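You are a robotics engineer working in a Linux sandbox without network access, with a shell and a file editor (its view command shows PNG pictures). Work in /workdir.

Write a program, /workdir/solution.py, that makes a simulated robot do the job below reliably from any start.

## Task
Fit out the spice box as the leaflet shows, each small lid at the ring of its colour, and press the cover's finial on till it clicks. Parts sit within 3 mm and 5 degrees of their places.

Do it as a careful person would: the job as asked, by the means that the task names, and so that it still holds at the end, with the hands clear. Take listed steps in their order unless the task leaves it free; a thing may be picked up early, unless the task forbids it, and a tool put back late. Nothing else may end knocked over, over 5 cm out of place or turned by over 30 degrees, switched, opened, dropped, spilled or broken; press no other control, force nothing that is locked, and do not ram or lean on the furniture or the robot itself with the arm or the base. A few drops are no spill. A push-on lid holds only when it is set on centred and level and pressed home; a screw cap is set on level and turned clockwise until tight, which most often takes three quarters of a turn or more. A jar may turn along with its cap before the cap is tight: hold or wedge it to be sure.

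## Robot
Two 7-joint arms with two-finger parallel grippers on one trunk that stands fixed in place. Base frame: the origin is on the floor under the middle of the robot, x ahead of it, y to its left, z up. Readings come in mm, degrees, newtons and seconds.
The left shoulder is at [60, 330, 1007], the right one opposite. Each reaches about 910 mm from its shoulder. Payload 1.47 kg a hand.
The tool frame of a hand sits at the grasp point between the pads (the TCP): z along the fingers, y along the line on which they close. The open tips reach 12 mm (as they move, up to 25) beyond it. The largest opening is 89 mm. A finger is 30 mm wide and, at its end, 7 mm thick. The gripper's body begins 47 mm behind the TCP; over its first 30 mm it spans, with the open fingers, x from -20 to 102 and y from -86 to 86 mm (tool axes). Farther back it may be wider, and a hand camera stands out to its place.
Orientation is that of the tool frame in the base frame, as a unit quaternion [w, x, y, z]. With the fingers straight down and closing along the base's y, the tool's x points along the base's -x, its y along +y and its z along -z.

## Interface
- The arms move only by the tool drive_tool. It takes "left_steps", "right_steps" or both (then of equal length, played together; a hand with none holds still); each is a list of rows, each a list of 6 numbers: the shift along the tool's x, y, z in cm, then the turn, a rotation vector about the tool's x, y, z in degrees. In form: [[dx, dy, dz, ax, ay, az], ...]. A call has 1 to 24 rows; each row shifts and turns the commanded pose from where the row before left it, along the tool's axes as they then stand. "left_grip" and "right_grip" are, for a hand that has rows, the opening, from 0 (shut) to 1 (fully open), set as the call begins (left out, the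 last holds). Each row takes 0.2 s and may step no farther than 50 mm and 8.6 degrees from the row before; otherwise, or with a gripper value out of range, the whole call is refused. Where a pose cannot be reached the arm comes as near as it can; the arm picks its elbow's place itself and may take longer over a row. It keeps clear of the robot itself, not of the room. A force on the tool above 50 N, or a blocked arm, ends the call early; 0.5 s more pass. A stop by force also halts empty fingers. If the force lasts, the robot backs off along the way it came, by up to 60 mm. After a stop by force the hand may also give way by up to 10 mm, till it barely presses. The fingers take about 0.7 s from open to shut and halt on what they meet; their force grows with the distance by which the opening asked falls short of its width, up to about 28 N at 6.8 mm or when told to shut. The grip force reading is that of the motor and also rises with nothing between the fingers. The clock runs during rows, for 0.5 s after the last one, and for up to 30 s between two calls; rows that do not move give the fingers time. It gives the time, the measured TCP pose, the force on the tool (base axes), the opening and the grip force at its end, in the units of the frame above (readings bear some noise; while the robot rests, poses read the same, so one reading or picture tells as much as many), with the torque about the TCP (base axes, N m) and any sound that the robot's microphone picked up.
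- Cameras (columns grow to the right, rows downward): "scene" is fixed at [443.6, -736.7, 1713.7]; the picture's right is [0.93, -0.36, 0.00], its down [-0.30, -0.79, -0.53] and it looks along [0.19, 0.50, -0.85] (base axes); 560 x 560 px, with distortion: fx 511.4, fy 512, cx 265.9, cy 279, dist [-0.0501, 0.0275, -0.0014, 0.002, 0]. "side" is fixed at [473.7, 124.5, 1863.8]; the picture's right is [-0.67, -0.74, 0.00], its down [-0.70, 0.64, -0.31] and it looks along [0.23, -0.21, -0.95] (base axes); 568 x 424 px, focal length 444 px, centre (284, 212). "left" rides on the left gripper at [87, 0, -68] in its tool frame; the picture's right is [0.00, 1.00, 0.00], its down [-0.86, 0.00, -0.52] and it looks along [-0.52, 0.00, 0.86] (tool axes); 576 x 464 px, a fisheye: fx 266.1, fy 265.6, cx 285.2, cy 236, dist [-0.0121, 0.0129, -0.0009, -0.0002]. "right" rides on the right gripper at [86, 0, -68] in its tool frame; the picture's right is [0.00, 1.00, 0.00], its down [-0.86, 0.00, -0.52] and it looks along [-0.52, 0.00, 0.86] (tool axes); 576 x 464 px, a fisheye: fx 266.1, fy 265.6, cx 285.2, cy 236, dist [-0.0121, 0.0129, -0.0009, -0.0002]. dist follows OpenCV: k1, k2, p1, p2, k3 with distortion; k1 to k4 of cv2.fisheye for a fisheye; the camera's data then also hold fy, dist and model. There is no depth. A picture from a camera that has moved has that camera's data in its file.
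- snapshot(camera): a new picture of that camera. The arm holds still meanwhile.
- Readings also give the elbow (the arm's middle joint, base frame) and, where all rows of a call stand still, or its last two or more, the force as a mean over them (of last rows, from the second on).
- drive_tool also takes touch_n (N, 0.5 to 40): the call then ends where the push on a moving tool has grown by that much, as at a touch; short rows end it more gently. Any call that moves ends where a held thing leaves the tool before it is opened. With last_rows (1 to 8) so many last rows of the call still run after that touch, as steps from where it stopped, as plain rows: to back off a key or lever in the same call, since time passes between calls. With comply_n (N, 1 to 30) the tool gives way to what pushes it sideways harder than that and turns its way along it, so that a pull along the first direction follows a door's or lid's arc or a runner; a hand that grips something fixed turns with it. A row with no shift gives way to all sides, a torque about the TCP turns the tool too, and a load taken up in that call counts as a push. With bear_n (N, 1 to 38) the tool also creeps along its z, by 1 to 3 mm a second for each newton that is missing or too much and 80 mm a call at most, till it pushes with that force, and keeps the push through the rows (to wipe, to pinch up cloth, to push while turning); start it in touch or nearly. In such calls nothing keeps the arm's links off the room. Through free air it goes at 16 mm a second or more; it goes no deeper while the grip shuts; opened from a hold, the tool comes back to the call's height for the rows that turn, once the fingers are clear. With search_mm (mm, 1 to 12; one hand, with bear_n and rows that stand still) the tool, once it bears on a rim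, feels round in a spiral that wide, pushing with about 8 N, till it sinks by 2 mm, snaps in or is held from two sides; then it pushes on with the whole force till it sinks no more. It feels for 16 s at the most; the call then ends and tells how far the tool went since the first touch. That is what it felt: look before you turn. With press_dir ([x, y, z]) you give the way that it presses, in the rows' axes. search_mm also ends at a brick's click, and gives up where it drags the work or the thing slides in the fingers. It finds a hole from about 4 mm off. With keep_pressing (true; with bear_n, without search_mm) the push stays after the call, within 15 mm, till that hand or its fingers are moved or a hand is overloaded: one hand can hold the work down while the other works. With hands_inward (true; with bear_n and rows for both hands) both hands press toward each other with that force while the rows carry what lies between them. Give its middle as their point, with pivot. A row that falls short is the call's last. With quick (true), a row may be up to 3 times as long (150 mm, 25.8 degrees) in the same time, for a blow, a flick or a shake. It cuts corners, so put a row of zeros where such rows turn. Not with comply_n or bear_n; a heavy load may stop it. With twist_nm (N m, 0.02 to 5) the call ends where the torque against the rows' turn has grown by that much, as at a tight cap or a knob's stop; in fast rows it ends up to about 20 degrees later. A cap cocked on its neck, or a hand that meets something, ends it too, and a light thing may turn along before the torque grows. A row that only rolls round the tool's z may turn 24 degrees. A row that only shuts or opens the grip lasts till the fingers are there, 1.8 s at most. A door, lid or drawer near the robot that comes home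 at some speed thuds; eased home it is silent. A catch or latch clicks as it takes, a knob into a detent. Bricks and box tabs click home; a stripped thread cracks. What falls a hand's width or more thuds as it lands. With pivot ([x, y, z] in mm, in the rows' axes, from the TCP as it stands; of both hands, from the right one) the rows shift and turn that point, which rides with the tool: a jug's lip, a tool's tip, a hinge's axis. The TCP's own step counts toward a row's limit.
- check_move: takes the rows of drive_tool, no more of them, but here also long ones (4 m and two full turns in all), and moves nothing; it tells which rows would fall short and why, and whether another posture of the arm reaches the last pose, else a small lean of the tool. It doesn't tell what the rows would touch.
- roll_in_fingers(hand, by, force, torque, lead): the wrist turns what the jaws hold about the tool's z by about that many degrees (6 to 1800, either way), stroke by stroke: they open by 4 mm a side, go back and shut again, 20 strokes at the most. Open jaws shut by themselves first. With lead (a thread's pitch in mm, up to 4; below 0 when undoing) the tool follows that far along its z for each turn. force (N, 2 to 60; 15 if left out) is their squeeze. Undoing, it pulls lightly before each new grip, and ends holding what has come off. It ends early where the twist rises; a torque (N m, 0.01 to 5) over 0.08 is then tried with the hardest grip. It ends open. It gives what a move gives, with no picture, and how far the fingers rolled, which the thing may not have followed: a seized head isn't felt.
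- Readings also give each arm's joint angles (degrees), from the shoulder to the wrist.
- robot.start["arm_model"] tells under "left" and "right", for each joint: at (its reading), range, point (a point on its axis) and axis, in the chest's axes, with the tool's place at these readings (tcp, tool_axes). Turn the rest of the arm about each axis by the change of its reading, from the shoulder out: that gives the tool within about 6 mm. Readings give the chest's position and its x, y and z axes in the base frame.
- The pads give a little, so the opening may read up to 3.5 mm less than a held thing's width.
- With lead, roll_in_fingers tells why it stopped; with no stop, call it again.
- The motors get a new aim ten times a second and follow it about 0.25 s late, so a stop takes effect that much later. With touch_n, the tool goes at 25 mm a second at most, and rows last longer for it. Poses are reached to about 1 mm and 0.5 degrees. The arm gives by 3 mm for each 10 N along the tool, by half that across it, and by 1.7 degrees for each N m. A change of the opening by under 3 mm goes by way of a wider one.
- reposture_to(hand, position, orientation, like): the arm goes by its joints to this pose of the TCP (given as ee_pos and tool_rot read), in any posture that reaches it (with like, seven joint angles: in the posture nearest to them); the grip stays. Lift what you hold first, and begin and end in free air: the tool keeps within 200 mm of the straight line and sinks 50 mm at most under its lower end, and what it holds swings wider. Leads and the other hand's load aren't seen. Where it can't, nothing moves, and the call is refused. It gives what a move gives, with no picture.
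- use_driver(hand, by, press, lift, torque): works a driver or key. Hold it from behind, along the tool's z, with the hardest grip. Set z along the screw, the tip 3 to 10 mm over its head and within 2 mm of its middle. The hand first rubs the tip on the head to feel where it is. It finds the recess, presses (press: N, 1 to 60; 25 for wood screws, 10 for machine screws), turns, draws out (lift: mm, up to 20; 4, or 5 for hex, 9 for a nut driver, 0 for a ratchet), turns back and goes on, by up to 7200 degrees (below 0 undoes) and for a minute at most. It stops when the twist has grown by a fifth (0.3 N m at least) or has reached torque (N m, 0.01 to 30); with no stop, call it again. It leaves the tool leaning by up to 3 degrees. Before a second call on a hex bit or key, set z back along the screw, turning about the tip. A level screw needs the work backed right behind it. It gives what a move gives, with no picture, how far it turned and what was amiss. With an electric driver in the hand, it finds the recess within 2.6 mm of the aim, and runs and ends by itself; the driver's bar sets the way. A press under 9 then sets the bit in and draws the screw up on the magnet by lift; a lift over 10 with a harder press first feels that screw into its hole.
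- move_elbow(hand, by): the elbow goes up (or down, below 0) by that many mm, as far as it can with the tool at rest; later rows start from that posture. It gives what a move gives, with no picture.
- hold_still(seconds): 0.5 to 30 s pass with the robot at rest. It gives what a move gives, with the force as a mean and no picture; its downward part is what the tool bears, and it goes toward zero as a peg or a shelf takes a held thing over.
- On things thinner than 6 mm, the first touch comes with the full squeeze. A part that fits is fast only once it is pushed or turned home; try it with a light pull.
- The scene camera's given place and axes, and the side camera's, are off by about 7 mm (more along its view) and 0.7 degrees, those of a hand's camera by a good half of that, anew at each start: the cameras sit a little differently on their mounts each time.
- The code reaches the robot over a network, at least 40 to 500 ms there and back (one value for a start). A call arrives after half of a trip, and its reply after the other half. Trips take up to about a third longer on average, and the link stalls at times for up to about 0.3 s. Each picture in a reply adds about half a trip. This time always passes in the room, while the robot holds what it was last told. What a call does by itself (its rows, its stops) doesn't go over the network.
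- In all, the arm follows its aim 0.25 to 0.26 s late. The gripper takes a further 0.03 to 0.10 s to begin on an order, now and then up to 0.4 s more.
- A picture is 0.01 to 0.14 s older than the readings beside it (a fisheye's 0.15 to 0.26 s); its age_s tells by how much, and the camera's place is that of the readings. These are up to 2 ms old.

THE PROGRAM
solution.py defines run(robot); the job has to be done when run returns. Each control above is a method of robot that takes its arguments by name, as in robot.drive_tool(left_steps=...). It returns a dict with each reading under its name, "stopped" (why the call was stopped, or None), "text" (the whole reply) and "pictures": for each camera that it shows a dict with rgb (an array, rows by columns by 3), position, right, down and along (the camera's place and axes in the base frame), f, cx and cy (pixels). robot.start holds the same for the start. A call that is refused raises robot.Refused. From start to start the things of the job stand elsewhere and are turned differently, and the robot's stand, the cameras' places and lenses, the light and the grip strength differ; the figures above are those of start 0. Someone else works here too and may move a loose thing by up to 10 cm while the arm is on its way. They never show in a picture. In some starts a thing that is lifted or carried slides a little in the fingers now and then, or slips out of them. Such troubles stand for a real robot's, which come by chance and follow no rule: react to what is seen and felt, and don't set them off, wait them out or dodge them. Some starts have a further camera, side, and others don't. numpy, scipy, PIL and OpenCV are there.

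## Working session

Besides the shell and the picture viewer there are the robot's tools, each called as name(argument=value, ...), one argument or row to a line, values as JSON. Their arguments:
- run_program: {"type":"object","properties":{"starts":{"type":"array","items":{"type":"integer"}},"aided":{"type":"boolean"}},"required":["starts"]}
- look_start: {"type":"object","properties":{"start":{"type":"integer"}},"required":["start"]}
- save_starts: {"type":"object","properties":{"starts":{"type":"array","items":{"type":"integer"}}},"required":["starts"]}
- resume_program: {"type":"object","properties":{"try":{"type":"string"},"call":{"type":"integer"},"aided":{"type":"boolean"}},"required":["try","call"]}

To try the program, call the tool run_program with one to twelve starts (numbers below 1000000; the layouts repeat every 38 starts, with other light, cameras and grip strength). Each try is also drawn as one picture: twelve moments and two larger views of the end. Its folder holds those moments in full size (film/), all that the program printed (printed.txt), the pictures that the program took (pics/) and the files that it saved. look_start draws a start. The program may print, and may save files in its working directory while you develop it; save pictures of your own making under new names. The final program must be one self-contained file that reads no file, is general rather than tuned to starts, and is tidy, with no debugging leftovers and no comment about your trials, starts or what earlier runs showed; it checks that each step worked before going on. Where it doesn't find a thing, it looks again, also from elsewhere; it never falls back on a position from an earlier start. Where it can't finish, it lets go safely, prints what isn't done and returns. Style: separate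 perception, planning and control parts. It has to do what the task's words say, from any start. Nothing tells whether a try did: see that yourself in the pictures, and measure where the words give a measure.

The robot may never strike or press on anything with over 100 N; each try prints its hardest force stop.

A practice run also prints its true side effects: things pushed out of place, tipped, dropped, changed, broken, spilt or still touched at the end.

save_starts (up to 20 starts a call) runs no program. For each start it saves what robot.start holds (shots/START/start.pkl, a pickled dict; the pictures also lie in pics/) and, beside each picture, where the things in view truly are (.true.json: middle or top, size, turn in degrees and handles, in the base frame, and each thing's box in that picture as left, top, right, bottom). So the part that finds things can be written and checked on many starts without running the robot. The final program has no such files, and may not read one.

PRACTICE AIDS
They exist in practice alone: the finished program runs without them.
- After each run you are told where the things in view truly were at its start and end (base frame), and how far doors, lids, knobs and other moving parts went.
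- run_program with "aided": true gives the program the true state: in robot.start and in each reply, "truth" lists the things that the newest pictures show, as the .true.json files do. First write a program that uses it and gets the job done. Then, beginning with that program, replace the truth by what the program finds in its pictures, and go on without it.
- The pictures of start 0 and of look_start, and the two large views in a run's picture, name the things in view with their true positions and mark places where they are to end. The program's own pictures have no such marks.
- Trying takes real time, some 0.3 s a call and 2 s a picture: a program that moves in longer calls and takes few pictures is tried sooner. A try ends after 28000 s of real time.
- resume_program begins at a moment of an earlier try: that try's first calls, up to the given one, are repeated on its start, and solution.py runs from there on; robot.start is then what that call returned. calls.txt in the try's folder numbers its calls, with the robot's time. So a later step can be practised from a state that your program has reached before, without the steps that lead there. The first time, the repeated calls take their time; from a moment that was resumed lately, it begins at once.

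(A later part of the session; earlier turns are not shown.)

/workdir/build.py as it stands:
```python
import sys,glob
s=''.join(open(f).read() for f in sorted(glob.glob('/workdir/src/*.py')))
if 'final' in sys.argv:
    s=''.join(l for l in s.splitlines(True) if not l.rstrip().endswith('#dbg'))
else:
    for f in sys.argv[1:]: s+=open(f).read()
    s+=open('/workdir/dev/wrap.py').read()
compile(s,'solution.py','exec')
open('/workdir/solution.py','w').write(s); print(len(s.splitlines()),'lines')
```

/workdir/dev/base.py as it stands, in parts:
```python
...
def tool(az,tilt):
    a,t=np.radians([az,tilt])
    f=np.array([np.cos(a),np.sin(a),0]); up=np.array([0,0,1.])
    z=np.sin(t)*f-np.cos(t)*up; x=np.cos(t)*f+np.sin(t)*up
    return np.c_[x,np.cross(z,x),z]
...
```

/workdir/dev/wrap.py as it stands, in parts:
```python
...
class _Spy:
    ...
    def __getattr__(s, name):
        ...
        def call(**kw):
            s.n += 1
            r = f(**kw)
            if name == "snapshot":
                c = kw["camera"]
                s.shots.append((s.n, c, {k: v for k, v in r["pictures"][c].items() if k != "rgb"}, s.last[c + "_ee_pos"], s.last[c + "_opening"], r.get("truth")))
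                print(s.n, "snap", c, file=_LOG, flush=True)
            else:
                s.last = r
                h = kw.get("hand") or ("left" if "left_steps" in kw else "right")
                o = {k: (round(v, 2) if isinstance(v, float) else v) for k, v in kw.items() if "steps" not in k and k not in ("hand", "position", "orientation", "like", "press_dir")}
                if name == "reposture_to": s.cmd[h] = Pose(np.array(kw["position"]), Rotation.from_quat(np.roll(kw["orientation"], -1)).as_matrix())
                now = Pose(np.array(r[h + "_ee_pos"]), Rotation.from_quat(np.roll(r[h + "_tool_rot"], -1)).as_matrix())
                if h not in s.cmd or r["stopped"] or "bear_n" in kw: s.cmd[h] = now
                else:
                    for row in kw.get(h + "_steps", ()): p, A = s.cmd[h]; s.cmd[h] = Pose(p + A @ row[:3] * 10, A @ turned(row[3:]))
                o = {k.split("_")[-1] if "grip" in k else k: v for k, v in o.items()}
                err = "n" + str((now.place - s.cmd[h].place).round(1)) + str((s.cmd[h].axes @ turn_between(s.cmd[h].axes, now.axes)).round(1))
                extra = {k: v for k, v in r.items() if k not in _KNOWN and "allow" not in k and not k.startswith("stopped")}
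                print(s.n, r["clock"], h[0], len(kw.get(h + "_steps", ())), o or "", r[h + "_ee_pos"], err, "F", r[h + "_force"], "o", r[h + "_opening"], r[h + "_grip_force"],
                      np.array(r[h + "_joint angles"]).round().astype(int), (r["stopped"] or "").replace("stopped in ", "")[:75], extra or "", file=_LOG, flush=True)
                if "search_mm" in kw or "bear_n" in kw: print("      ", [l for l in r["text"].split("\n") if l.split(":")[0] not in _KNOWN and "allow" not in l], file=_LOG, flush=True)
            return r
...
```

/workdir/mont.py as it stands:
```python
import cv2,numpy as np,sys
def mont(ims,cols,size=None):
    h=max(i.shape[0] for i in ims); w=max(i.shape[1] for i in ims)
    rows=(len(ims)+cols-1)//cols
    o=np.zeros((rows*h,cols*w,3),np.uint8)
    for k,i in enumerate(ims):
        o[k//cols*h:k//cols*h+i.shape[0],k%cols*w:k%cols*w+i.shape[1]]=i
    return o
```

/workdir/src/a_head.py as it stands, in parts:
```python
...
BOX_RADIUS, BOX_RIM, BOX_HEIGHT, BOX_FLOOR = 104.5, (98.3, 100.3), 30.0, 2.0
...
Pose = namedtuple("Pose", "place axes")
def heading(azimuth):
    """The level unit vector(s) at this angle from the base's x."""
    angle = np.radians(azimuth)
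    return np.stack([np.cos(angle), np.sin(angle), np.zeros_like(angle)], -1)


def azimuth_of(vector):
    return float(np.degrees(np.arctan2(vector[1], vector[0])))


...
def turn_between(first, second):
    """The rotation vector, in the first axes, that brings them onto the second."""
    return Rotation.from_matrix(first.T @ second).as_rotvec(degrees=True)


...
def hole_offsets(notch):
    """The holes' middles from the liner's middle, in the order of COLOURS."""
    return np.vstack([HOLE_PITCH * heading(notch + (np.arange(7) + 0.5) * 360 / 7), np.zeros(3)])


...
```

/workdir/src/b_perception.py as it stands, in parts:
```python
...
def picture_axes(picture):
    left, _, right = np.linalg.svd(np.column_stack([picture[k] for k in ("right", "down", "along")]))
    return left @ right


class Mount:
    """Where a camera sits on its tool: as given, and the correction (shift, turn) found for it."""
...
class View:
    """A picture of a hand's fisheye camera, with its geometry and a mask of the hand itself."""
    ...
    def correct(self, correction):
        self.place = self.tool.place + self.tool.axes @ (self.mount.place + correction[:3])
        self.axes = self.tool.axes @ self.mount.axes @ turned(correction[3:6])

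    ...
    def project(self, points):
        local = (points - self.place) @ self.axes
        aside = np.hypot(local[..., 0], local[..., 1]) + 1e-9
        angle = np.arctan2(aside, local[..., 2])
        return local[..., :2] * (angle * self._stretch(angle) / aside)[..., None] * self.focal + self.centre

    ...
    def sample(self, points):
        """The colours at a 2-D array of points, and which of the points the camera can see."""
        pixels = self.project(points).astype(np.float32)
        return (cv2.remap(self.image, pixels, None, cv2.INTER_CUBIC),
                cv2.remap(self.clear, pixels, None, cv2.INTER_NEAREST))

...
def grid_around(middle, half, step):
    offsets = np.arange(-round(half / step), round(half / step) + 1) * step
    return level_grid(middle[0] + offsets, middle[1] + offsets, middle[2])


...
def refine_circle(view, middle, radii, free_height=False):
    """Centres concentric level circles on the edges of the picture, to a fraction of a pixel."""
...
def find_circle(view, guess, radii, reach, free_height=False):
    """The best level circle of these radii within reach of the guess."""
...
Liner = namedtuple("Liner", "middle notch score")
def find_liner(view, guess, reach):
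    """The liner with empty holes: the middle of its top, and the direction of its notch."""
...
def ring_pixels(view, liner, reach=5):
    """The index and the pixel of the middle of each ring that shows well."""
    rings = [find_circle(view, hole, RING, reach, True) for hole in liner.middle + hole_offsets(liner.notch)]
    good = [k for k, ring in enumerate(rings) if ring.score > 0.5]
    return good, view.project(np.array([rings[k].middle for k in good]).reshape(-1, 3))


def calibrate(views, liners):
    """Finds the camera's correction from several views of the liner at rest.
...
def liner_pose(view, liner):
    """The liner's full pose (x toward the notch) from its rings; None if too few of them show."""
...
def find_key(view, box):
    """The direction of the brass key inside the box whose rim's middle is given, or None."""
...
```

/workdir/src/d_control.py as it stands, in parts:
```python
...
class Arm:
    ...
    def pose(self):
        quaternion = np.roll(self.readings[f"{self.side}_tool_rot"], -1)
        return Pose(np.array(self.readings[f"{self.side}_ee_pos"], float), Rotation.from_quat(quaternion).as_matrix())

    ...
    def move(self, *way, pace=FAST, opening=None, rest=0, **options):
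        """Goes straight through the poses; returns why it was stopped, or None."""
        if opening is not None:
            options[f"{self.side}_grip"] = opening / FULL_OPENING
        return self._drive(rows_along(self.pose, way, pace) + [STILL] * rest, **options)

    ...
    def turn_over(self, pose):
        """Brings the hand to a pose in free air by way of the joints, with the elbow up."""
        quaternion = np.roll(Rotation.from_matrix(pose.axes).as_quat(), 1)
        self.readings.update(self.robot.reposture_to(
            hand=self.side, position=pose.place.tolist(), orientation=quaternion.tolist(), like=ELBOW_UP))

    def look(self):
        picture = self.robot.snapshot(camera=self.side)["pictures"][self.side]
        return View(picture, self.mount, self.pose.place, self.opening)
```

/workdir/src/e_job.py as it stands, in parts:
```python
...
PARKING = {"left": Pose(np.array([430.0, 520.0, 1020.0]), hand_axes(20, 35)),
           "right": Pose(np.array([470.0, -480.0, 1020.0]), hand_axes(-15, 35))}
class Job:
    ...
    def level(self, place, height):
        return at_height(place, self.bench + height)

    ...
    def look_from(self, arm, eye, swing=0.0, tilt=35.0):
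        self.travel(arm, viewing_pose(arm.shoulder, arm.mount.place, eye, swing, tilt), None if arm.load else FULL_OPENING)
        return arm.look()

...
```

```bash
cd /workdir; grep -v snap runs/008_start0/log.txt | sed 's/  */ /g' | cut -c1-175
```

```text
3 19.6 l 7 {'grip': 1.0} [794.2, 149.9, 824.2] n[0. 0. 0.][0. 0. 0.] F [-0.1, -0.2, 0.3] o 88.8 0.0 [ 2 49 13 85 -28 13 19] 
 # ===== A 8 42 2 3 0.7 12.18 [805.6 127.68 776.51] 85.07
5 22.3 l 7 {'grip': 0.41} [806.7, 126.4, 798.8] n[ 1.1 -1.3 0.3][-0.2 -0.1 -0.2] F [-0.3, 0.2, 0.0] o 36.4 0.1 [ 25 55 -14 82 -28 5 49] 
6 23.3 l 2 [804.9, 127.8, 798.1] n[ 0.4 -1.2 -0.1][-0.1 0.3 -0.2] F [0.3, 0.3, -0.6] o 36.4 0.1 [ 25 54 -14 82 -28 6 48] 
7 24.2 l 2 [805.9, 127.6, 798.9] n[ 0.7 -1.3 0.3][-0.2 0.2 -0.2] F [-0.2, -0.1, -0.7] o 36.4 0.0 [ 25 55 -14 82 -28 5 49] 
8 26.4 l 8 {'touch_n': 4} [804.4, 128.4, 776.4] n[-0.6 -0.6 0.2][-0.1 0. 0. ] F [-0.7, 0.5, -0.1] o 36.4 0.0 [ 26 58 -17 81 -28 3 51] 
9 27.6 l 1 {'grip': 0.0} [805.8, 127.3, 780.9] n[ 0.8 -1.7 4.7][-0.2 -0.3 -0. ] F [0.7, 0.5, 3.8] o 9.4 28.2 [ 26 57 -17 81 -28 3 51] 
10 29.4 l 8 [804.7, 128.8, 801.3] n[0. 0. 0.][0. 0. 0.] F [-0.8, -0.4, 0.5] o 0.3 20.1 [ 26 54 -15 82 -28 5 49] row 7 (left hand): the held thing left the tool; the commanded 
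 # held [-3.48 8.06 1.66] [-1.08 0.27 8.44] 0.3
12 31.5 l 1 {'grip': 0.41} [804.6, 128.7, 801.2] n[-0.1 -0.1 -0.1][-0.1 -0. -0.1] F [0.5, -0.7, 0.5] o 35.9 0.1 [ 26 54 -15 82 -28 5 49] 
13 34.0 l 10 {'grip': 1.0} [793.7, 150.0, 825.0] n[-0.6 1.3 0.6][-0.3 -0. 0.2] F [0.4, -1.6, -0.8] o 89.0 0.1 [ 4 48 11 86 -24 12 17] 
 # ===== A 11 42 2 3 9.29 12.18 [802.12 126.06 773.51] 80.69
15 36.7 l 7 {'grip': 0.41} [803.2, 124.3, 794.4] n[ 0.6 -0.5 -0.4][ 0.1 -0.1 -0.1] F [0.7, -0.5, 0.8] o 36.0 0.1 [ 33 57 -23 80 -23 10 57] 
16 37.6 l 2 [802.0, 126.0, 796.1] n[ 0.4 -0.6 0.2][-0. 0. -0.3] F [0.0, 0.9, 0.6] o 36.0 0.2 [ 33 56 -22 81 -23 10 56] 
17 39.8 l 8 {'touch_n': 4} [802.1, 125.9, 772.4] n[ 0.4 -0.7 -0.9][-0.2 0.2 -0.1] F [0.0, -0.2, -0.1] o 36.0 0.1 [ 33 60 -24 80 -22 8 58] 
18 41.0 l 1 {'grip': 0.0} [803.2, 125.9, 775.0] n[ 1.5 -0.7 1.7][-0.2 -0.1 -0.2] F [0.3, 0.3, 3.0] o 13.3 28.0 [ 33 59 -24 80 -22 8 58] 
19 43.2 l 8 [803.2, 125.5, 804.7] n[0. 0. 0.][0. 0. 0.] F [0.4, 0.4, -0.9] o 0.0 22.2 [ 33 56 -22 81 -22 11 56] row 8 (left hand): the held thing left the tool; the commanded 
 # held [-5.97 6.04 6.18] [ 0.82 -8.18 8.61] 0.0
21 45.4 l 1 {'grip': 0.41} [803.2, 125.5, 804.6] n[ 0. 0. -0.1][0. 0. 0.] F [0.2, 0.9, 0.1] o 35.9 0.1 [ 33 56 -22 81 -22 11 56] 
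22 48.0 l 10 {'grip': 1.0} [789.7, 156.2, 824.3] n[-0.4 -0.2 -0. ][ 0.1 -0.2 -0. ] F [0.8, 0.3, -0.2] o 88.9 0.1 [ 5 47 8 88 -20 11 14] 
 # ===== A 15 42 1 2 -32.49 12.18 [805.29 181.47 769.51] 92.61
24 50.7 l 7 {'grip': 0.41} [806.8, 181.1, 792.4] n[ 1.3 -0.6 1. ][-0.1 -0.1 -0.1] F [0.4, -0.7, 0.1] o 35.7 0.2 [-18 60 34 84 -25 6 -17] 
25 51.7 l 2 [804.8, 181.9, 791.7] n[ 0.8 -0.1 1.2][-0.3 -0.1 -0.1] F [-0.7, 0.3, -0.1] o 35.7 0.1 [-18 60 33 85 -25 6 -17] 
26 52.6 l 2 [804.7, 181.6, 791.6] n[ 0.2 -0. 1.2][ 0.1 -0.2 -0.1] F [0.1, 0.5, -0.4] o 35.7 0.0 [-17 60 33 85 -25 5 -16] 
27 53.7 l 2 [804.8, 181.8, 791.7] n[-0.3 0.3 1.4][-0. -0. -0.2] F [-0.3, -0.2, -0.2] o 35.7 0.0 [-18 60 33 85 -25 6 -17] 
28 54.7 l 2 [805.7, 181.5, 790.4] n[0.1 0.3 0.3][-0.2 0.1 -0.2] F [-0.4, -0.3, -0.8] o 35.7 0.0 [-18 60 33 85 -25 6 -17] 
29 56.8 l 8 {'touch_n': 4} [805.9, 180.8, 770.1] n[ 0.7 -0.4 0.9][ 0.1 0.1 -0.2] F [-0.4, 0.4, 0.9] o 35.7 0.0 [-16 63 32 84 -25 4 -17] 
30 57.8 l 1 {'grip': 0.0} [806.3, 181.3, 771.8] n[1.1 0.1 2.6][ 0.1 -0.1 -0.4] F [0.3, 0.4, 1.7] o 15.8 27.4 [-16 62 32 84 -26 4 -17] 
31 60.0 l 8 [804.5, 182.3, 799.1] n[-0.8 1.1 -0.1][-0. 0.1 -0.3] F [-0.7, 0.1, -2.1] o 12.6 27.5 [-18 59 33 86 -25 6 -16] 
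 # held [-2.73 3.87 22.36] [-3.18 -5.16 2.01] 12.6
33 65.0 l 20 [804.6, 182.2, 799.0] n[-0.7 1. -0.2][-0.1 0.1 -0.3] F [-0.8, -0.1, -0.1] o 12.6 27.4 [-18 59 33 86 -25 6 -17] 
 # held [-2.59 3.82 22.26] [-3.22 -5.03 2.03] 12.6
35 67.8 l 9 {'touch_n': 4} [807.7, 180.1, 778.3] n[0. 0. 0.][0. 0. 0.] F [0.3, 0.2, 0.4] o 10.6 27.9 [-16 62 31 84 -25 3 -16] row 9 (left hand): the force on the tool changed 
36 68.8 l 1 {'grip': 0.41} [807.6, 180.1, 778.2] n[-0.1 0. -0.1][0. 0. 0.] F [-0.7, 0.0, -0.8] o 36.2 0.1 [-16 62 31 84 -25 3 -16] 
37 71.3 l 10 {'grip': 1.0} [784.8, 164.7, 823.8] n[ 1. 1.2 -0.5][ 0.1 0.1 -0.2] F [0.1, 0.4, 0.8] o 88.7 0.1 [ 4 46 9 90 -21 10 15] 
 # ===== B 8 42 1 3 2.82 59.64 [822.6 150.25 773.36] 73.65
39 74.0 l 7 {'grip': 0.94} [821.4, 149.3, 796.0] n[-0.3 0.1 0. ][ 0.1 0.1 -0.1] F [0.6, -0.1, -0.4] o 84.0 0.1 [ 25 57 -17 79 -18 6 41] 
40 75.0 l 2 [822.8, 150.8, 795.1] n[-0.1 0.7 -0.2][0. 0.1 0. ] F [-0.3, -0.2, -0.4] o 84.0 0.1 [ 25 57 -16 79 -18 6 41] 
41 75.9 l 2 [823.2, 149.5, 796.2] n[ 0.5 -0. 0.6][0. 0.1 0.1] F [-0.7, 0.2, 0.5] o 84.0 0.1 [ 25 58 -16 78 -18 6 41] 
42 76.9 l 2 [822.5, 151.0, 795.0] n[0.4 0.7 0.2][ 0.1 0.2 -0.2] F [0.4, 1.3, 0.0] o 84.0 0.0 [ 24 57 -16 79 -18 6 41] 
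43 77.9 l 2 [822.2, 149.9, 796.3] n[0. 0.4 1.2][-0. 0.2 0. ] F [0.3, 0.4, 0.3] o 84.0 0.0 [ 25 57 -17 79 -18 6 41] 
44 80.0 l 8 {'touch_n': 4} [822.7, 150.9, 771.9] n[ 0.1 1. -0.3][-0.1 0.2 0.2] F [0.6, -0.5, -0.6] o 84.0 0.1 [ 25 61 -17 77 -18 4 42] 
45 81.7 l 1 {'grip': 0.0} [822.4, 150.6, 772.2] n[-0.2 0.7 0. ][-0.1 0.2 -0.1] F [0.3, 0.3, 1.0] o 59.8 27.8 [ 25 60 -17 78 -18 4 42] 
46 83.9 l 8 [822.4, 150.2, 802.1] n[-0.1 0.3 -0.1][ 0. 0.3 -0.1] F [0.2, -0.5, -1.8] o 59.8 27.8 [ 25 56 -16 79 -18 6 40] 
 # held [-0.52 -2.5 28.88] [ 0.06 0.14 -0.5 ] 59.8
48 88.9 l 20 [822.4, 150.2, 801.9] n[-0.1 0.3 -0.3][-0. 0.2 -0.2] F [0.7, 0.2, -1.9] o 59.8 27.7 [ 25 56 -16 79 -18 6 40] 
 # held [-0.52 -2.51 28.55] [ 0.2 0.19 -0.51] 59.8
50 91.7 l 9 {'touch_n': 4} [823.1, 150.4, 772.4] n[ 0.5 0.1 -0.1][-0. 0. -0.2] F [-0.9, -0.7, -1.5] o 59.8 28.0 [ 25 60 -17 78 -18 4 42] 
51 92.8 l 1 {'grip': 0.94} [823.1, 150.3, 772.7] n[0.5 0. 0.2][-0. 0.1 -0.2] F [0.1, 0.0, 0.1] o 83.9 0.0 [ 25 60 -17 77 -18 4 42] 
52 95.4 l 10 {'grip': 1.0} [787.7, 170.5, 823.2] n[-0.6 0.2 -0.7][-0.1 -0.1 -0.2] F [-0.1, 0.3, -0.8] o 88.7 0.1 [ 6 46 7 90 -18 10 13] 
 # ===== B 12 42 1 3 2.35 59.64 [822.22 149.04 769.36] 73.28
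54 98.0 l 7 {'grip': 0.94} [823.3, 149.7, 793.9] n[0.5 0.7 1.9][-0.2 0.3 -0.2] F [0.1, -0.5, -0.3] o 83.8 0.1 [ 25 58 -16 78 -14 6 37] 
55 99.0 l 2 [822.0, 148.9, 790.6] n[0.2 0.5 1.1][ 0.1 0.1 -0.3] F [0.3, -0.3, -0.7] o 83.8 0.0 [ 26 58 -18 79 -15 5 38] 
56 101.2 l 8 {'touch_n': 4} [822.9, 148.7, 768.8] n[0.9 0.2 0.6][-0.2 0.1 -0.4] F [0.9, 0.2, 0.5] o 83.8 0.1 [ 26 61 -18 77 -14 4 39] 
57 103.0 l 1 {'grip': 0.0} [823.2, 149.2, 770.1] n[1.2 0.7 1.9][-0.1 -0.1 -0.2] F [-0.5, 2.2, 2.5] o 60.7 27.7 [ 26 61 -18 78 -14 3 39] 
58 105.2 l 8 [823.1, 149.7, 797.9] n[ 1. 1.3 -0.3][-0.1 0.1 -0.2] F [-0.3, -0.4, -2.0] o 60.7 27.2 [ 25 57 -17 79 -14 6 37] 
 # held [ 0.01 -0.74 26.98] [-0.23 -0.12 0.94] 60.7
60 110.1 l 20 [823.1, 149.7, 797.8] n[ 1. 1.3 -0.4][-0.1 0.1 -0.2] F [0.3, 0.2, -1.7] o 60.7 27.3 [ 25 57 -17 79 -14 6 37] 
 # held [ 0.01 -0.75 26.81] [-0.17 -0.09 0.95] 60.7
62 112.9 l 9 {'touch_n': 4} [823.1, 147.7, 770.4] n[ 0.9 -0.3 -0.1][-0.1 0.3 -0.2] F [0.5, -0.1, -0.5] o 60.7 26.9 [ 26 61 -18 77 -14 4 38] 
63 113.9 l 1 {'grip': 0.94} [823.2, 147.6, 770.6] n[ 1. -0.4 0.1][-0.2 0.3 -0.3] F [0.3, -0.6, -0.1] o 83.3 0.1 [ 26 61 -18 77 -14 4 38] 
64 116.5 l 10 {'grip': 1.0} [789.1, 169.7, 824.1] n[1.4 0.6 0.1][ 0.1 0.3 -0.1] F [0.2, 0.1, 0.3] o 88.6 0.1 [ 6 46 6 89 -17 10 13] 
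 # ===== B 15.5 42 1 3 3.31 59.64 [821.88 145.99 765.86] 71.6
66 119.1 l 7 {'grip': 0.94} [821.1, 145.5, 788.4] n[0.4 0.2 0.4][-0.3 0.3 -0.1] F [-0.6, 0.5, 0.1] o 84.3 0.1 [ 27 59 -18 79 -14 5 39] 
67 120.1 l 2 [821.5, 146.5, 787.2] n[ 0.1 0.7 -0.3][-0.1 0.1 -0. ] F [0.3, -0.5, 0.8] o 84.3 0.0 [ 27 59 -19 79 -14 5 40] 
68 121.1 l 2 [822.6, 145.9, 788.6] n[0.8 0.6 0.5][ 0. -0.1 -0.1] F [-0.2, -0.7, -0.3] o 84.3 0.0 [ 27 59 -19 78 -14 5 39] 
69 122.0 l 2 [822.4, 145.1, 788.0] n[ 1.3 -0.3 0.6][-0.1 0.3 -0.1] F [-0.4, 0.2, 0.4] o 84.3 0.1 [ 26 59 -18 78 -14 6 39] 
70 123.0 l 2 [821.4, 146.5, 787.5] n[0.8 0.2 0.2][-0. 0.1 -0.2] F [0.2, -0.6, -0.1] o 84.3 0.1 [ 27 59 -19 79 -14 5 40] 
71 125.2 l 8 {'touch_n': 4} [821.2, 145.9, 766.1] n[0.1 0.1 0.5][ 0.1 -0.1 -0.3] F [0.9, -0.3, -0.1] o 84.3 0.1 [ 28 62 -20 77 -13 4 40] 
72 126.8 l 1 {'grip': 0.0} [822.3, 146.1, 769.9] n[1.2 0.3 4.3][ 0.2 -0.1 -0. ] F [-1.3, 0.4, 6.0] o 60.7 28.0 [ 28 62 -20 77 -13 4 40] 
73 129.0 l 8 [821.7, 145.7, 796.1] n[ 0.6 -0.2 0.5][ 0.1 0.2 -0. ] F [0.0, 0.2, -1.4] o 60.7 26.9 [ 27 58 -19 79 -14 6 39] 
 # held [-1.51 -1.32 24.19] [0.5 0.65 1.29] 60.7
75 133.9 l 20 [821.8, 145.7, 796.2] n[ 0.7 -0.2 0.6][ 0.1 0.2 -0. ] F [-0.5, -1.5, -1.8] o 60.7 27.1 [ 27 58 -19 79 -14 6 39] 
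 # held [-1.45 -1.33 24.24] [0.48 0.64 1.27] 60.7
77 136.7 l 9 {'touch_n': 4} [822.2, 146.2, 771.0] n[ 0.5 -0. 1.7][-0. -0.2 0. ] F [0.4, 0.2, -1.2] o 60.7 27.1 [ 28 61 -20 78 -13 4 40] 
78 137.7 l 1 {'grip': 0.94} [822.6, 146.3, 770.2] n[0.9 0.1 0.9][ 0.1 0.3 -0. ] F [0.6, -0.4, 0.6] o 83.2 0.1 [ 28 62 -20 77 -13 4 40] 
79 140.2 l 10 {'grip': 1.0} [788.7, 168.2, 823.4] n[0.8 1.2 0.3][-0. 0.2 0. ] F [0.0, -0.5, 0.4] o 88.5 0.0 [ 7 46 5 89 -14 10 10] 
 # ===== C 7 42 0 7 -8.33 21.2 [866.6 183.42 777.81] 43.14
81 142.7 l 6 {'grip': 0.51} [867.6, 181.9, 800.1] n[ 1.7 -0.3 0.3][-0.1 0.3 -0.1] F [0.1, -0.6, -0.2] o 44.8 0.0 [ 8 64 2 66 -12 9 12] 
82 143.7 l 2 [866.3, 183.5, 799.7] n[ 1.4 -0.2 0.2][-0.2 0.3 -0.3] F [0.2, -0.1, 0.1] o 44.8 0.0 [ 8 63 2 66 -12 9 11] 
83 145.8 l 8 {'touch_n': 4} [866.1, 183.9, 778.0] n[0.8 0.2 0.3][ 0.1 0.1 -0.1] F [0.2, -0.6, 1.4] o 44.8 0.1 [ 9 66 0 65 -12 7 13] 
84 147.0 l 1 {'grip': 0.0} [867.2, 183.9, 781.5] n[1.9 0.2 3.8][ 0.1 -0.2 0. ] F [0.6, -0.2, 3.7] o 18.1 27.3 [ 10 66 0 65 -12 7 13] 
85 148.3 l 8 [864.9, 184.9, 788.3] n[0. 0. 0.][0. 0. 0.] F [0.3, -0.3, 0.9] o 0.0 21.6 [ 9 64 0 66 -12 7 13] row 4 (left hand): the held thing left the tool; the commanded pos
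 # held [-3.9 0.57 2.15] [ 0.24 0.74 -4.03] 0.0
87 150.6 l 1 {'grip': 0.51} [865.6, 184.3, 790.0] n[ 0.7 -0.6 1.7][ 0. -0. -0.1] F [0.0, 0.7, 0.4] o 44.9 0.1 [ 9 64 0 66 -12 8 13] 
88 152.9 l 9 {'grip': 1.0} [788.9, 167.0, 822.9] n[ 1. -0.6 0.4][0.1 0.1 0. ] F [-0.1, 0.0, 0.4] o 88.8 0.1 [ 8 46 5 89 -12 10 9] 
 # ===== C 11 42 0 7 -12.8 21.2 [863.45 185.25 773.81] 45.82
90 155.3 l 6 {'grip': 0.51} [864.3, 185.0, 797.0] n[ 1.8 -0.7 1.5][0. 0.1 0. ] F [-0.3, -0.1, 0.5] o 45.2 0.0 [ 4 63 8 67 -12 8 4] 
91 156.3 l 2 [863.4, 185.5, 795.9] n[ 1.7 -0.4 1.6][-0.1 0. -0. ] F [-0.3, 0.1, -1.2] o 45.2 0.0 [ 4 63 8 68 -12 8 4] 
92 158.5 l 8 {'touch_n': 4} [862.5, 185.5, 773.8] n[ 0.8 -0.2 1.6][-0.2 0. -0.2] F [0.2, -0.7, 0.0] o 45.2 0.1 [ 5 66 7 66 -12 6 4] 
93 159.6 l 1 {'grip': 0.0} [864.2, 185.4, 779.9] n[ 2.5 -0.3 7.7][-0.3 -0.6 -0.1] F [0.3, -0.4, 4.3] o 18.8 28.0 [ 5 66 7 66 -12 6 4] 
94 161.1 l 8 [863.5, 185.7, 790.8] n[0. 0. 0.][0. 0. 0.] F [-0.5, -0.4, 0.3] o 0.0 22.5 [ 5 64 7 67 -12 8 4] row 5 (left hand): the held thing left the tool; the commanded pos
 # held [-5.63 -1.23 -0.36] [-2.74 2.52 -4.3 ] 0.0
96 163.4 l 1 {'grip': 0.51} [863.7, 185.5, 791.8] n[ 0.2 -0.2 1. ][0. 0. 0.] F [0.4, -0.5, 0.1] o 45.8 0.1 [ 5 64 7 67 -12 8 4] 
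```

```bash
cd /workdir; cat > off.py <<'EOF'
import pickle,time,sys,glob,os,json
exec(''.join(open(f).read() for f in sorted(glob.glob('/workdir/src/*.py'))))
from mont import mont
np.set_printoptions(suppress=True,precision=2,linewidth=190)
def trace(*a): print('  #',*a)
def q2R(q): return Rotation.from_quat(np.roll(q,-1)).as_matrix()
def save(f,im): cv2.imwrite(f,np.clip(im,0,255).astype(np.uint8)[...,::-1])
def rundir(n): return glob.glob(f'/workdir/runs/{int(n):03d}_*')[0]
def corrections(n):
    import re
    out=[]
    for l in open(rundir(n)+'/log.txt'):
        m=re.search(r'calibrated (\w+ )?\[(.*?)\]',l)
        if m: out.append(((m.group(1) or '').strip(),np.array(m.group(2).split(),float)))
    return {(h or ('left','right')[min(i,1)]):c for i,(h,c) in enumerate(out)}
def load(n,corr=None,only=None):
    d=rundir(n); st,pics,shots=pickle.load(open(d+'/shots.pkl','rb'))
    M={h:Mount(pics[h],Pose(np.array(st[h+'_ee_pos']),q2R(st[h+'_tool_rot']))) for h in('left','right')}
    for h,c in (corrections(n) if corr is None else corr).items(): M[h].correction=np.array(c,float)
    V={}; files=sorted(f for f in glob.glob(d+'/pics/*.png') if not os.path.basename(f).startswith('000'))
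    files=files[len(files)-len(shots):]
    for f,(k,c,p,tcp,o,truth) in zip(files,shots):
        if c in M and (only is None or k in only):
            V[k]=View(dict(p,rgb=cv2.imread(f)[...,::-1]),M[c],np.array(tcp),o); V[k].truth=truth; V[k].cam=c; V[k].opening=o
    return V
def truth(s):
    t={}
    for f in glob.glob(f'/workdir/shots/{s%38}/pics/*.true.json'):
        for x in json.load(open(f))['things']: t[(x['name'],tuple(x['centre']))]=x
    return list(t.values())
def ortho(v,mid,half,step=0.25): return v.sample(grid_around(np.array(mid,float),half,step))[0][::-1,::-1]
def polar(v,mid,r0,r1,step=0.1,n=1080):
    return v.sample(np.array(mid,float)+heading(np.linspace(-180,180,n,endpoint=False))[None]*np.arange(r0,r1,step)[:,None,None])[0]
EOF
cat > t2.py <<'EOF'
from off import *
V=load(7)
ims=[]
for k in (16,18):
    v=V[k]; b=find_circle(v,np.array([770,-150,770.]),BOX_RIM,15); print(b,find_key(v,b.middle),find_key(v,np.array([770.5,-150,770])))
    for mid in (b.middle,[770.5,-150,770]):
        p=polar(v,mid,85,110,0.125,1440)*1.5
        for r in (98.3,100.3): p[int((r-85)*8),::12]=(255,0,0)
        ims.append(p.clip(0,255).astype(np.uint8))
save('v/a.png',mont(ims,1))
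for k in (6,8,10,12,14,20):
    l=find_liner(V[k],np.array([874,129,756.]),30); p=liner_pose(V[k],l); print(k,p.place,turn_between(np.eye(3),p.axes))
EOF
python3 t2.py
```

```text
Circle(middle=array([ 770.68, -149.3 ,  770.  ]), score=0.7087582349777222) 1.2891638844652544 1.7146217765517686
Circle(middle=array([ 770.48, -151.32,  770.  ]), score=0.7069423794746399) 1.0281510059850598 0.24175821390657046
6 [874.13 130.21 755.24] [-0.28  0.32 26.36]
8 [874.   128.84 755.79] [-0.01  0.04 26.41]
10 [873.91 128.82 756.48] [-0.19  0.09 26.35]
12 [874.03 128.93 755.82] [-0.2   0.18 26.44]
14 [874.01 128.86 755.68] [-0.04 -0.03 26.46]
20 [874.08 128.92 755.43] [-0.05  0.12 26.39]
```

View /workdir/v/a.png

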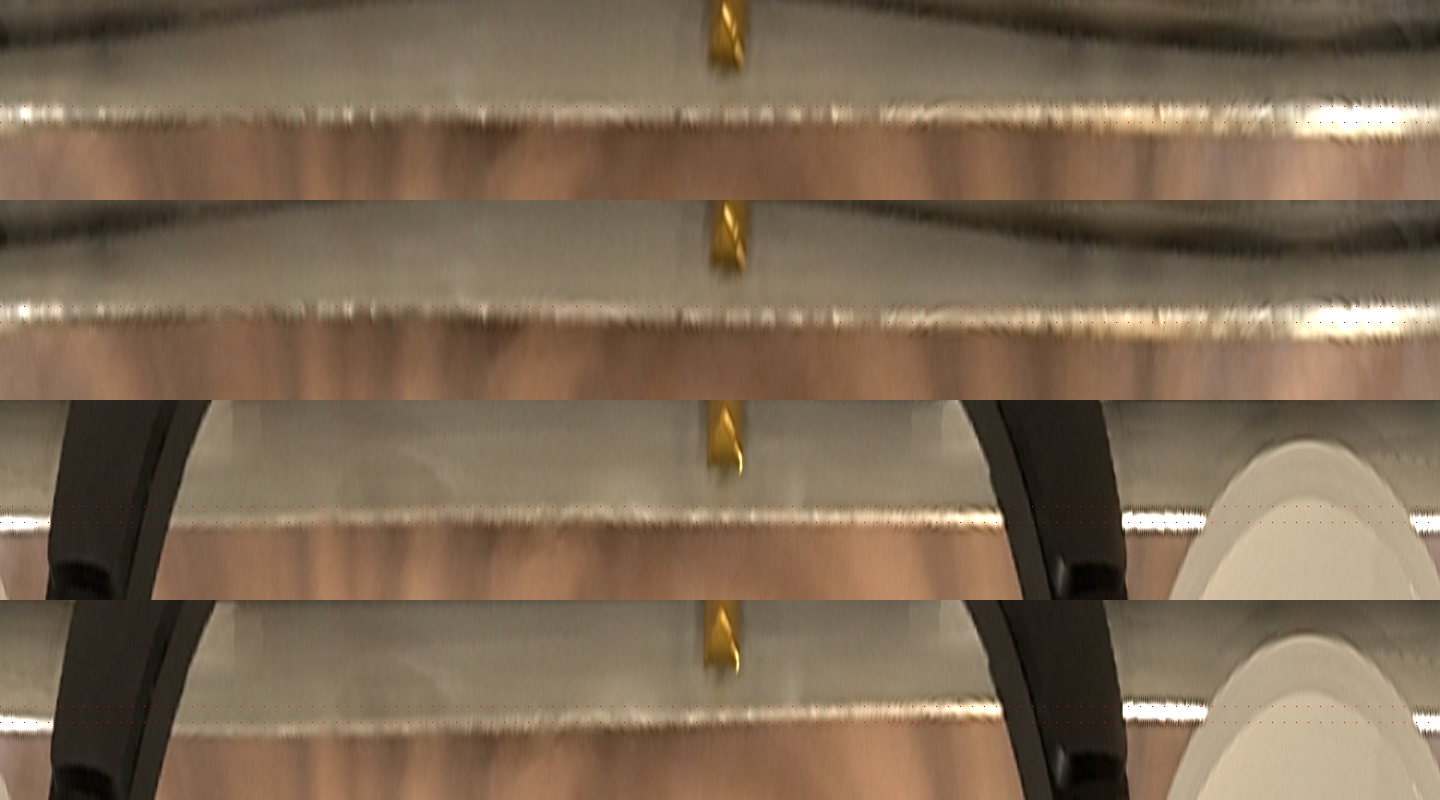

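```bash
cd /workdir; python3 t1.py | grep -v '^\[(' | head -9; cat > t2.py <<'EOF'
from off import *
for n in (7,8):
  st,pics,shots=pickle.load(open(rundir(n)+'/shots.pkl','rb'))
  V=load(n,{'left':np.zeros(6)})
  for k,c,p,tcp,o,t in shots[:14]:
    if c=='left': print(k,np.array(p['position'])-V[k].place,p['age_s'],tcp)
EOF
python3 t2.py
```

```text
[-7.27 -1.08  3.24 -0.08  0.   -0.11] Liner(middle=array([873.53, 129.19, 755.84]), notch=np.float64(25.54421325253932), score=0.8657755851745605) 0.8437360355890279
   [-0.24 -0.54  0.47] [-0.3   0.16 -0.08]
   [-0.13 -0.02  0.27] [ 0.01 -0.18 -0.03]
   [ 0.24  0.07 -0.37] [ 0.13 -0.24  0.14]
   [0.02 0.06 0.15] [0.12 0.3  0.02]
   [ 0.21 -0.15 -0.44] [-0.06 -0.25  0.05]
   [-0.31 -0.04  0.1 ] [ 0.16 -0.07 -0.14]
Circle(middle=array([ 770.02, -150.42,  770.  ]), score=0.6394639015197754) 2.143615189616562
[ 1.59  2.29 -2.95  0.13 -0.06 -0.39] Liner(middle=array([804.61, 125.06, 755.33]), notch=np.float64(24.739017042560043), score=0.8613144755363464) 0.4710288640617225
6 [-0.46 -0.39 -0.51] 0.166 [740.5, 138.4, 890.4]
8 [-0.55 -0.44  0.  ] 0.166 [816.2, 144.5, 836.8]
10 [-0.23 -0.45 -0.23] 0.188 [809.1, 86.5, 834.7]
12 [-0.22 -0.28 -0.4 ] 0.166 [819.2, 140.6, 828.6]
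14 [-0.75 -0.3  -0.81] 0.188 [837.2, 197.2, 834.0]
16 [-0.71 -0.17 -0.39] 0.175 [710.1, -112.5, 892.6]
18 [-0.65 -0.25 -0.14] 0.185 [756.8, -139.5, 822.5]
20 [-0.74 -0.46 -0.36] 0.169 [794.3, 151.2, 823.0]
21 [-0.75 -0.58 -0.36] 0.191 [794.3, 151.2, 823.0]
25 [-0.47 -0.55 -0.34] 0.175 [808.4, 129.8, 779.8]
27 [-0.53 -0.81  0.04] 0.196 [808.2, 131.7, 820.3]
1 [ 0. -0.  0.] 0.183 [816.5, 144.3, 837.3]
4 [0.44 0.07 0.02] 0.176 [794.2, 149.9, 824.2]
11 [0.37 0.14 0.78] 0.172 [804.7, 128.8, 801.3]
14 [0.29 0.14 0.08] 0.196 [793.7, 150.0, 825.0]
20 [-0.11  0.49 -0.11] 0.169 [803.2, 125.5, 804.7]
23 [ 0.1   0.12 -0.23] 0.189 [789.7, 156.2, 824.3]
32 [-0.07 -0.17 -0.03] 0.178 [804.5, 182.3, 799.1]
34 [-0.06 -0.15  0.08] 0.167 [804.6, 182.2, 799.0]
38 [0.03 0.32 0.18] 0.183 [784.8, 164.7, 823.8]
47 [0.07 0.53 0.08] 0.173 [822.4, 150.2, 802.1]
49 [0.06 0.54 0.18] 0.172 [822.4, 150.2, 801.9]
53 [0.09 0.09 0.12] 0.191 [787.7, 170.5, 823.2]
59 [0.06 0.22 0.25] 0.194 [823.1, 149.7, 797.9]
```

```bash
cd /workdir; cat > t2.py <<'EOF'
from off import *
V=load(7,{'left':np.zeros(6)})
ks=(6,8,10,12,14,20)
Ls=[find_liner(V[k],np.array([874,129,756.]),30) for k in ks]
c,l,w=calibrate([V[k] for k in ks],Ls); print(c,l,w)
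for c in (c,[-7.27,-1.08,3.24,-0.08,0,-0.11]):
  V=load(7,{'left':c})
  for k in (16,18):
    v=V[k]; b=find_circle(v,np.array([770,-150,770.]),BOX_RIM,15); print(b,find_key(v,b.middle),refine_circle(v,b.middle,BOX_RIM,True))
  for k in ks:
    l=find_liner(V[k],np.array([874,129,756.]),30); p=liner_pose(V[k],l); print(k,p.place,turn_between(np.eye(3),p.axes))
EOF
python3 t2.py
```

```text
[-6.79 -2.27  3.32 -0.08  0.56 -0.55] Liner(middle=array([874.01, 129.02, 756.04]), notch=np.float64(25.996451118723375), score=0.8816874027252197) 0.44653844624731676
Circle(middle=array([ 770.66, -149.75,  770.  ]), score=0.7095499038696289) 0.9144575913184021 [ 770.73 -149.72  769.65]
Circle(middle=array([ 770.83, -151.04,  770.  ]), score=0.7247008681297302) 0.7093753810838919 [ 770.15 -150.62  770.94]
6 [874.28 129.39 755.42] [-0.71  0.39 25.9 ]
8 [874.   128.97 756.01] [-0.4   0.05 25.98]
10 [873.92 128.84 756.69] [-0.48 -0.16 25.89]
12 [874.13 129.28 755.9 ] [-0.41  0.11 25.89]
14 [873.97 128.93 755.97] [-0.3   0.24 26.01]
20 [874.01 128.97 755.71] [-0.42  0.11 25.94]
Circle(middle=array([ 770.96, -148.57,  770.  ]), score=0.7148922681808472) 0.381961096628906 [ 771.06 -148.5   769.49]
Circle(middle=array([ 770.89, -149.68,  770.  ]), score=0.7302742004394531) 0.032502973451186884 [ 770.43 -149.36  770.67]
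6 [874.14 129.95 755.47] [-0.2   0.13 25.51]
8 [873.64 129.47 755.79] [ 0.09 -0.19 25.55]
10 [873.41 128.92 756.51] [ 0.1   0.02 25.49]
12 [873.96 130.09 755.59] [ 0.21 -0.18 25.72]
14 [873.95 129.52 755.66] [-0.12 -0.3  25.61]
20 [873.6  129.24 755.46] [ 0.08 -0.12 25.53]
```

```bash
cd /workdir; sed -i 's/s.last\[c + "_opening"\], r.get("truth")))/s.last[c + "_opening"], (r.get("truth"), s.last[c + "_tool_rot"], s.last[c + "_joint angles"])))/' dev/wrap.py; cat > dev/x2.py <<'EOF'

def run(robot):
    job = Job(robot); arm = job.left
    for a in (job.left, job.right): a.move(Pose(PARKING[a.side].place, a.pose.axes))
    arm.turn_over(PARKING["left"])
    L = np.array([805., 125, 756]); rng = np.random.default_rng(1)
    out = azimuth_of(L - arm.shoulder)
    base = [(200, 30, 0, 0, 35)] * 1
    views = []
    for k in range(22):
        h, back, side, swing, tilt = rng.uniform(190, 270), rng.uniform(0, 110), rng.uniform(-80, 80), rng.uniform(-45, 45), rng.uniform(28, 52)
        if k % 5 == 0: h, back, side, swing, tilt = 200, 40, 0, 0, 38
        eye = job.level(L, h) - back * heading(out + swing) + side * heading(out + swing + 90)
        job.look_from(arm, eye, swing, tilt)
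        if k % 7 == 0: arm.move(rest=5); arm.look()
EOF
python3 build.py dev/x2.py
```

```text
758 lines
```

run_program(
  starts=[7],
)

```text
start 7: the program ran to its end; ended at 66 s after 55 calls; force stops 0; side effects: none; picture: runs/009_start7/film.png
truly, at the start (base frame, mm): spice box middle [770.0, -150.0, 755.0], turned -90.0 degrees; wooden liner middle [805.0, 124.0, 748.0], turned -65.0 degrees; spice cup middle [588.0, 286.0, 758.0], turned -96.0 degrees; white cup lid middle [651.0, -391.0, 753.0], turned -95.0 degrees; spice cup middle [588.0, 180.0, 758.0], turned -105.0 degrees; red cup lid middle [587.0, -474.0, 753.0], turned -89.0 degrees; spice cup middle [599.0, 111.0, 758.0], turned -89.0 degrees; orange cup lid middle [673.0, -542.0, 753.0], turned -95.0 degrees; spice cup middle [591.0, -19.0, 758.0], turned -74.0 degrees; yellow cup lid middle [589.0, -314.0, 753.0], turned -76.0 degrees; spice cup middle [680.0, 293.0, 758.0], turned -106.0 degrees; green cup lid middle [666.0, -474.0, 753.0], turned -89.0 degrees; spice cup middle [662.0, 158.0, 758.0], turned -90.0 degrees; blue cup lid middle [583.0, -561.0, 753.0], turned -63.0 degrees; spice cup middle [662.0, 78.0, 758.0], turned -90.0 degrees; purple cup lid middle [581.0, -407.0, 753.0], turned -92.0 degrees
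truly, at the end (base frame, mm): spice box middle [770.0, -150.0, 755.0], turned -90.0 degrees; wooden liner middle [805.0, 124.0, 748.0], turned -65.0 degrees; spice cup middle [588.0, 286.0, 758.0], turned -96.0 degrees; white cup lid middle [651.0, -391.0, 753.0], turned -95.0 degrees; spice cup middle [588.0, 180.0, 758.0], turned -105.0 degrees; red cup lid middle [587.0, -474.0, 753.0], turned -89.0 degrees; spice cup middle [599.0, 111.0, 758.0], turned -89.0 degrees; orange cup lid middle [673.0, -542.0, 753.0], turned -95.0 degrees; spice cup middle [591.0, -19.0, 758.0], turned -74.0 degrees; yellow cup lid middle [589.0, -314.0, 753.0], turned -76.0 degrees; spice cup middle [680.0, 293.0, 758.0], turned -106.0 degrees; green cup lid middle [666.0, -474.0, 753.0], turned -89.0 degrees; spice cup middle [662.0, 158.0, 758.0], turned -90.0 degrees; blue cup lid middle [583.0, -561.0, 753.0], turned -63.0 degrees; spice cup middle [662.0, 78.0, 758.0], turned -90.0 degrees; purple cup lid middle [581.0, -407.0, 753.0], turned -92.0 degrees
real 75 cpu 2 clock 66.3 calls 55
```

```bash
cd /workdir; cat > t3.py <<'EOF'
from off import *
st,pics,shots=pickle.load(open(rundir(9)+'/shots.pkl','rb'))
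V=load(9,{'left':np.array([1.59,2.29,-2.95,0.13,-0.06,-0.39])})
L=Liner(np.array([804.6,125,755.5]),24.8,1)
S={k:ring_pixels(v,L) for k,v in V.items()}
sh={s[0]:s for s in shots}
M=V[shots[0][0]].mount
def fit(mode,intr,ks,show=False):
    for k in V:
        p=sh[k][2]; v=V[k]
        if mode=='tcp+picaxes': v.tool=Pose(np.array(sh[k][3]),picture_axes(p)@M.axes.T)
        if mode=='pic': A=picture_axes(p)@M.axes.T; v.tool=Pose(np.array(p['position'])-A@M.place,A)
        if mode=='tcp+rot': v.tool=Pose(np.array(sh[k][3]),q2R(sh[k][5][1]))
    p=sh[ks[0]][2]
    def miss(u,ks):
        out=[]
        for k in ks:
            v=V[k]; v.correct(u[:6]); v.focal=np.array([p['f'],p['fy']])*(1+intr*u[10]); v.centre=np.array([p['cx'],p['cy']])+intr*u[11:13]; v.bend=np.array(p['dist'])+[intr*u[13],0,0,0]
            out.append(v.project((u[6:9]+hole_offsets(u[9]))[S[k][0]])-S[k][1])
        return out
    r=least_squares(lambda u:np.r_[np.concatenate(miss(u,ks)).ravel(),u[10:]*1e-3],np.r_[np.zeros(6),L.middle,L.notch,0,0,0,0],loss='soft_l1',f_scale=.5)
    m=miss(r.x,list(V)); mean=np.array([x.mean(0) for x in m])
    print(mode,intr,np.round(r.x,3),'mean',np.sqrt((mean**2).mean()).round(2),'within',np.sqrt(np.mean(np.concatenate([x-x.mean(0) for x in m])**2)).round(2))
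    if show:
        for k,x in zip(V,m): print(k,len(x),x.mean(0),x.std(0),V[k].place,np.array(sh[k][5][2]).round(),np.array(sh[k][2]['position'])-np.array(sh[k][3])-V[k].tool.axes@M.place)
for mode in ('tcp+picaxes','pic','tcp+rot'):
    for intr in (0,1): fit(mode,intr,list(V))
fit('tcp+picaxes',0,list(V),True)
EOF
python3 t3.py
```

```text
tcp+picaxes 0 [  1.4    3.21  -3.28   0.34  -0.18  -0.56 804.84 124.62 755.51  24.93   0.     0.     0.     0.  ] mean 0.31 within 0.18
tcp+picaxes 1 [  1.18   3.04  -2.79   0.38  -0.53  -0.57 804.86 124.62 755.52  24.93  -0.    -1.75  -0.22  -0.  ] mean 0.31 within 0.18
pic 0 [  1.22   2.45  -3.75   0.29  -0.11  -0.59 805.09 124.3  755.74  24.96   0.     0.     0.     0.  ] mean 0.3 within 0.19
pic 1 [  0.98   2.27  -3.23   0.3   -0.48  -0.6  805.11 124.3  755.72  24.96  -0.    -1.87  -0.12  -0.  ] mean 0.3 within 0.19
tcp+rot 0 [  1.39   3.09  -3.37   0.38  -0.14  -0.59 804.86 124.66 755.55  24.94   0.     0.     0.     0.  ] mean 0.31 within 0.19
tcp+rot 1 [  1.08   2.89  -2.79   0.37  -0.53  -0.6  804.87 124.66 755.54  24.94  -0.    -1.96   0.02  -0.  ] mean 0.31 within 0.18
tcp+picaxes 0 [  1.4    3.21  -3.28   0.34  -0.18  -0.56 804.84 124.62 755.51  24.93   0.     0.     0.     0.  ] mean 0.31 within 0.18
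5 8 [ 0.2  -0.04] [0.09 0.07] [765.14 135.31 941.94] [  5.  39.   8. 101. -35.   2.  28.] [ 0.66 -1.07  0.01]
7 8 [ 0.05 -0.  ] [0.06 0.07] [765.13 135.42 942.14] [  5.  39.   8. 101. -35.   2.  28.] [ 0.67 -1.09  0.01]
9 8 [1.   0.01] [0.21 0.22] [712.66 123.48 967.35] [  1.  27.  16. 112. -31.  15.  29.] [ 0.57 -1.14 -0.02]
11 8 [0.4  0.03] [0.1  0.17] [751.95  83.55 993.9 ] [ 23.  34.  -1.  94. -40.  25.  62.] [ 1.29 -0.62  0.08]
13 8 [-0.14  0.05] [0.17 0.08] [779.89 123.27 970.33] [-24.  50.  44.  91. -28.  22. -19.] [ 0.33 -1.27  0.16]
15 8 [ 0.25 -0.06] [0.14 0.22] [778.36 104.47 992.77] [ 50.  51. -38.  83. -32.  25.  84.] [ 1.13 -0.58  0.19]
17 8 [-0.05 -0.22] [0.08 0.06] [764.09 133.18 943.19] [  6.  39.   7. 102. -34.   2.  28.] [ 0.88 -1.12  0.16]
19 8 [0.   0.05] [0.27 0.15] [789.59 138.95 975.24] [ 34.  43. -22.  92. -32.  12.  62.] [ 0.82 -0.73  0.11]
21 8 [ 0.07 -0.13] [0.16 0.11] [ 801.8   128.32 1006.29] [ -1.  38.  19.  88. -17.  27.   6.] [ 0.71 -0.72  0.15]
23 8 [-0.14 -0.22] [0.25 0.11] [ 801.79  128.29 1006.4 ] [ -1.  38.  19.  88. -17.  27.   6.] [ 0.72 -0.7   0.05]
25 8 [-0.53  0.5 ] [0.23 0.16] [735.25 190.65 985.25] [-32.  43.  42. 112. -19.  -6. -21.] [ 0.53 -0.62  0.07]
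27 8 [-0.09  0.01] [0.16 0.1 ] [794.1  194.18 974.33] [-34.  60.  52.  91. -24.  11. -34.] [ 0.45 -1.23  0.12]
29 8 [ 0.12 -0.21] [0.11 0.07] [764.93 131.11 942.54] [ 12.  39.   2. 103. -14.   0.  12.] [ 0.84 -1.07 -0.1 ]
31 8 [-0.42 -0.07] [0.14 0.43] [695.85 148.56 940.8 ] [ 62.  40. -46. 114. -10.   7.  59.] [ 0.89 -0.61  0.32]
33 5 [-0.32 -0.54] [0.31 0.26] [802.35 143.97 954.09] [ 40.  52. -32.  91. -12.  -0.  46.] [ 0.83 -0.43 -0.26]
35 8 [-0.24 -0.03] [0.35 0.1 ] [774.76 138.49 954.47] [ 53.  56. -46.  97.  -7.  -2.  57.] [ 1.08 -0.67  0.49]
37 8 [-0.18 -0.23] [0.31 0.23] [779.87 200.67 945.44] [ -6.  42.  13. 102. -32.  -4.  17.] [ 0.72 -0.61 -0.46]
39 8 [-0.29  0.04] [0.18 0.08] [779.92 200.76 945.15] [ -6.  42.  13. 102. -32.  -4.  17.] [ 0.67 -0.69  0.13]
41 8 [-0.41  0.3 ] [0.06 0.05] [764.23 132.84 942.55] [  6.  39.   7. 102. -34.   2.  28.] [ 0.63 -0.78  0.09]
43 7 [-0.64  0.19] [0.34 0.24] [808.69 175.49 985.93] [-30.  60.  50.  87. -36.  10. -18.] [ 0.38 -1.42  0.12]
45 8 [ 0.01 -0.01] [0.32 0.26] [698.01 114.1  940.83] [-11.  34.  25. 115. -35.   0.  12.] [ 0.53 -1.    0.35]
47 8 [0.39 0.01] [0.15 0.04] [777.81 132.84 989.11] [-32.  60.  59.  80. -30.  40. -40.] [ 0.07 -1.36 -0.11]
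49 8 [ 1.06 -0.28] [0.25 0.15] [800.51 147.08 965.73] [ -9.  48.  22.  92. -34.  -1.  10.] [ 0.43 -1.24  0.26]
51 8 [0.22 0.19] [0.12 0.04] [764.9  133.34 943.82] [  6.  39.   7. 102. -30.   2.  24.] [ 0.56 -0.87  0.23]
53 8 [-0.04  0.23] [0.08 0.12] [776.52  50.51 960.92] [ 38.  50. -15.  73. -25.  40.  71.] [ 0.95 -0.6   0.2 ]
55 8 [-0.07  0.08] [0.07 0.14] [776.51  50.73 960.92] [ 38.  50. -15.  73. -25.  40.  71.] [ 1.05 -0.72  0.2 ]
```

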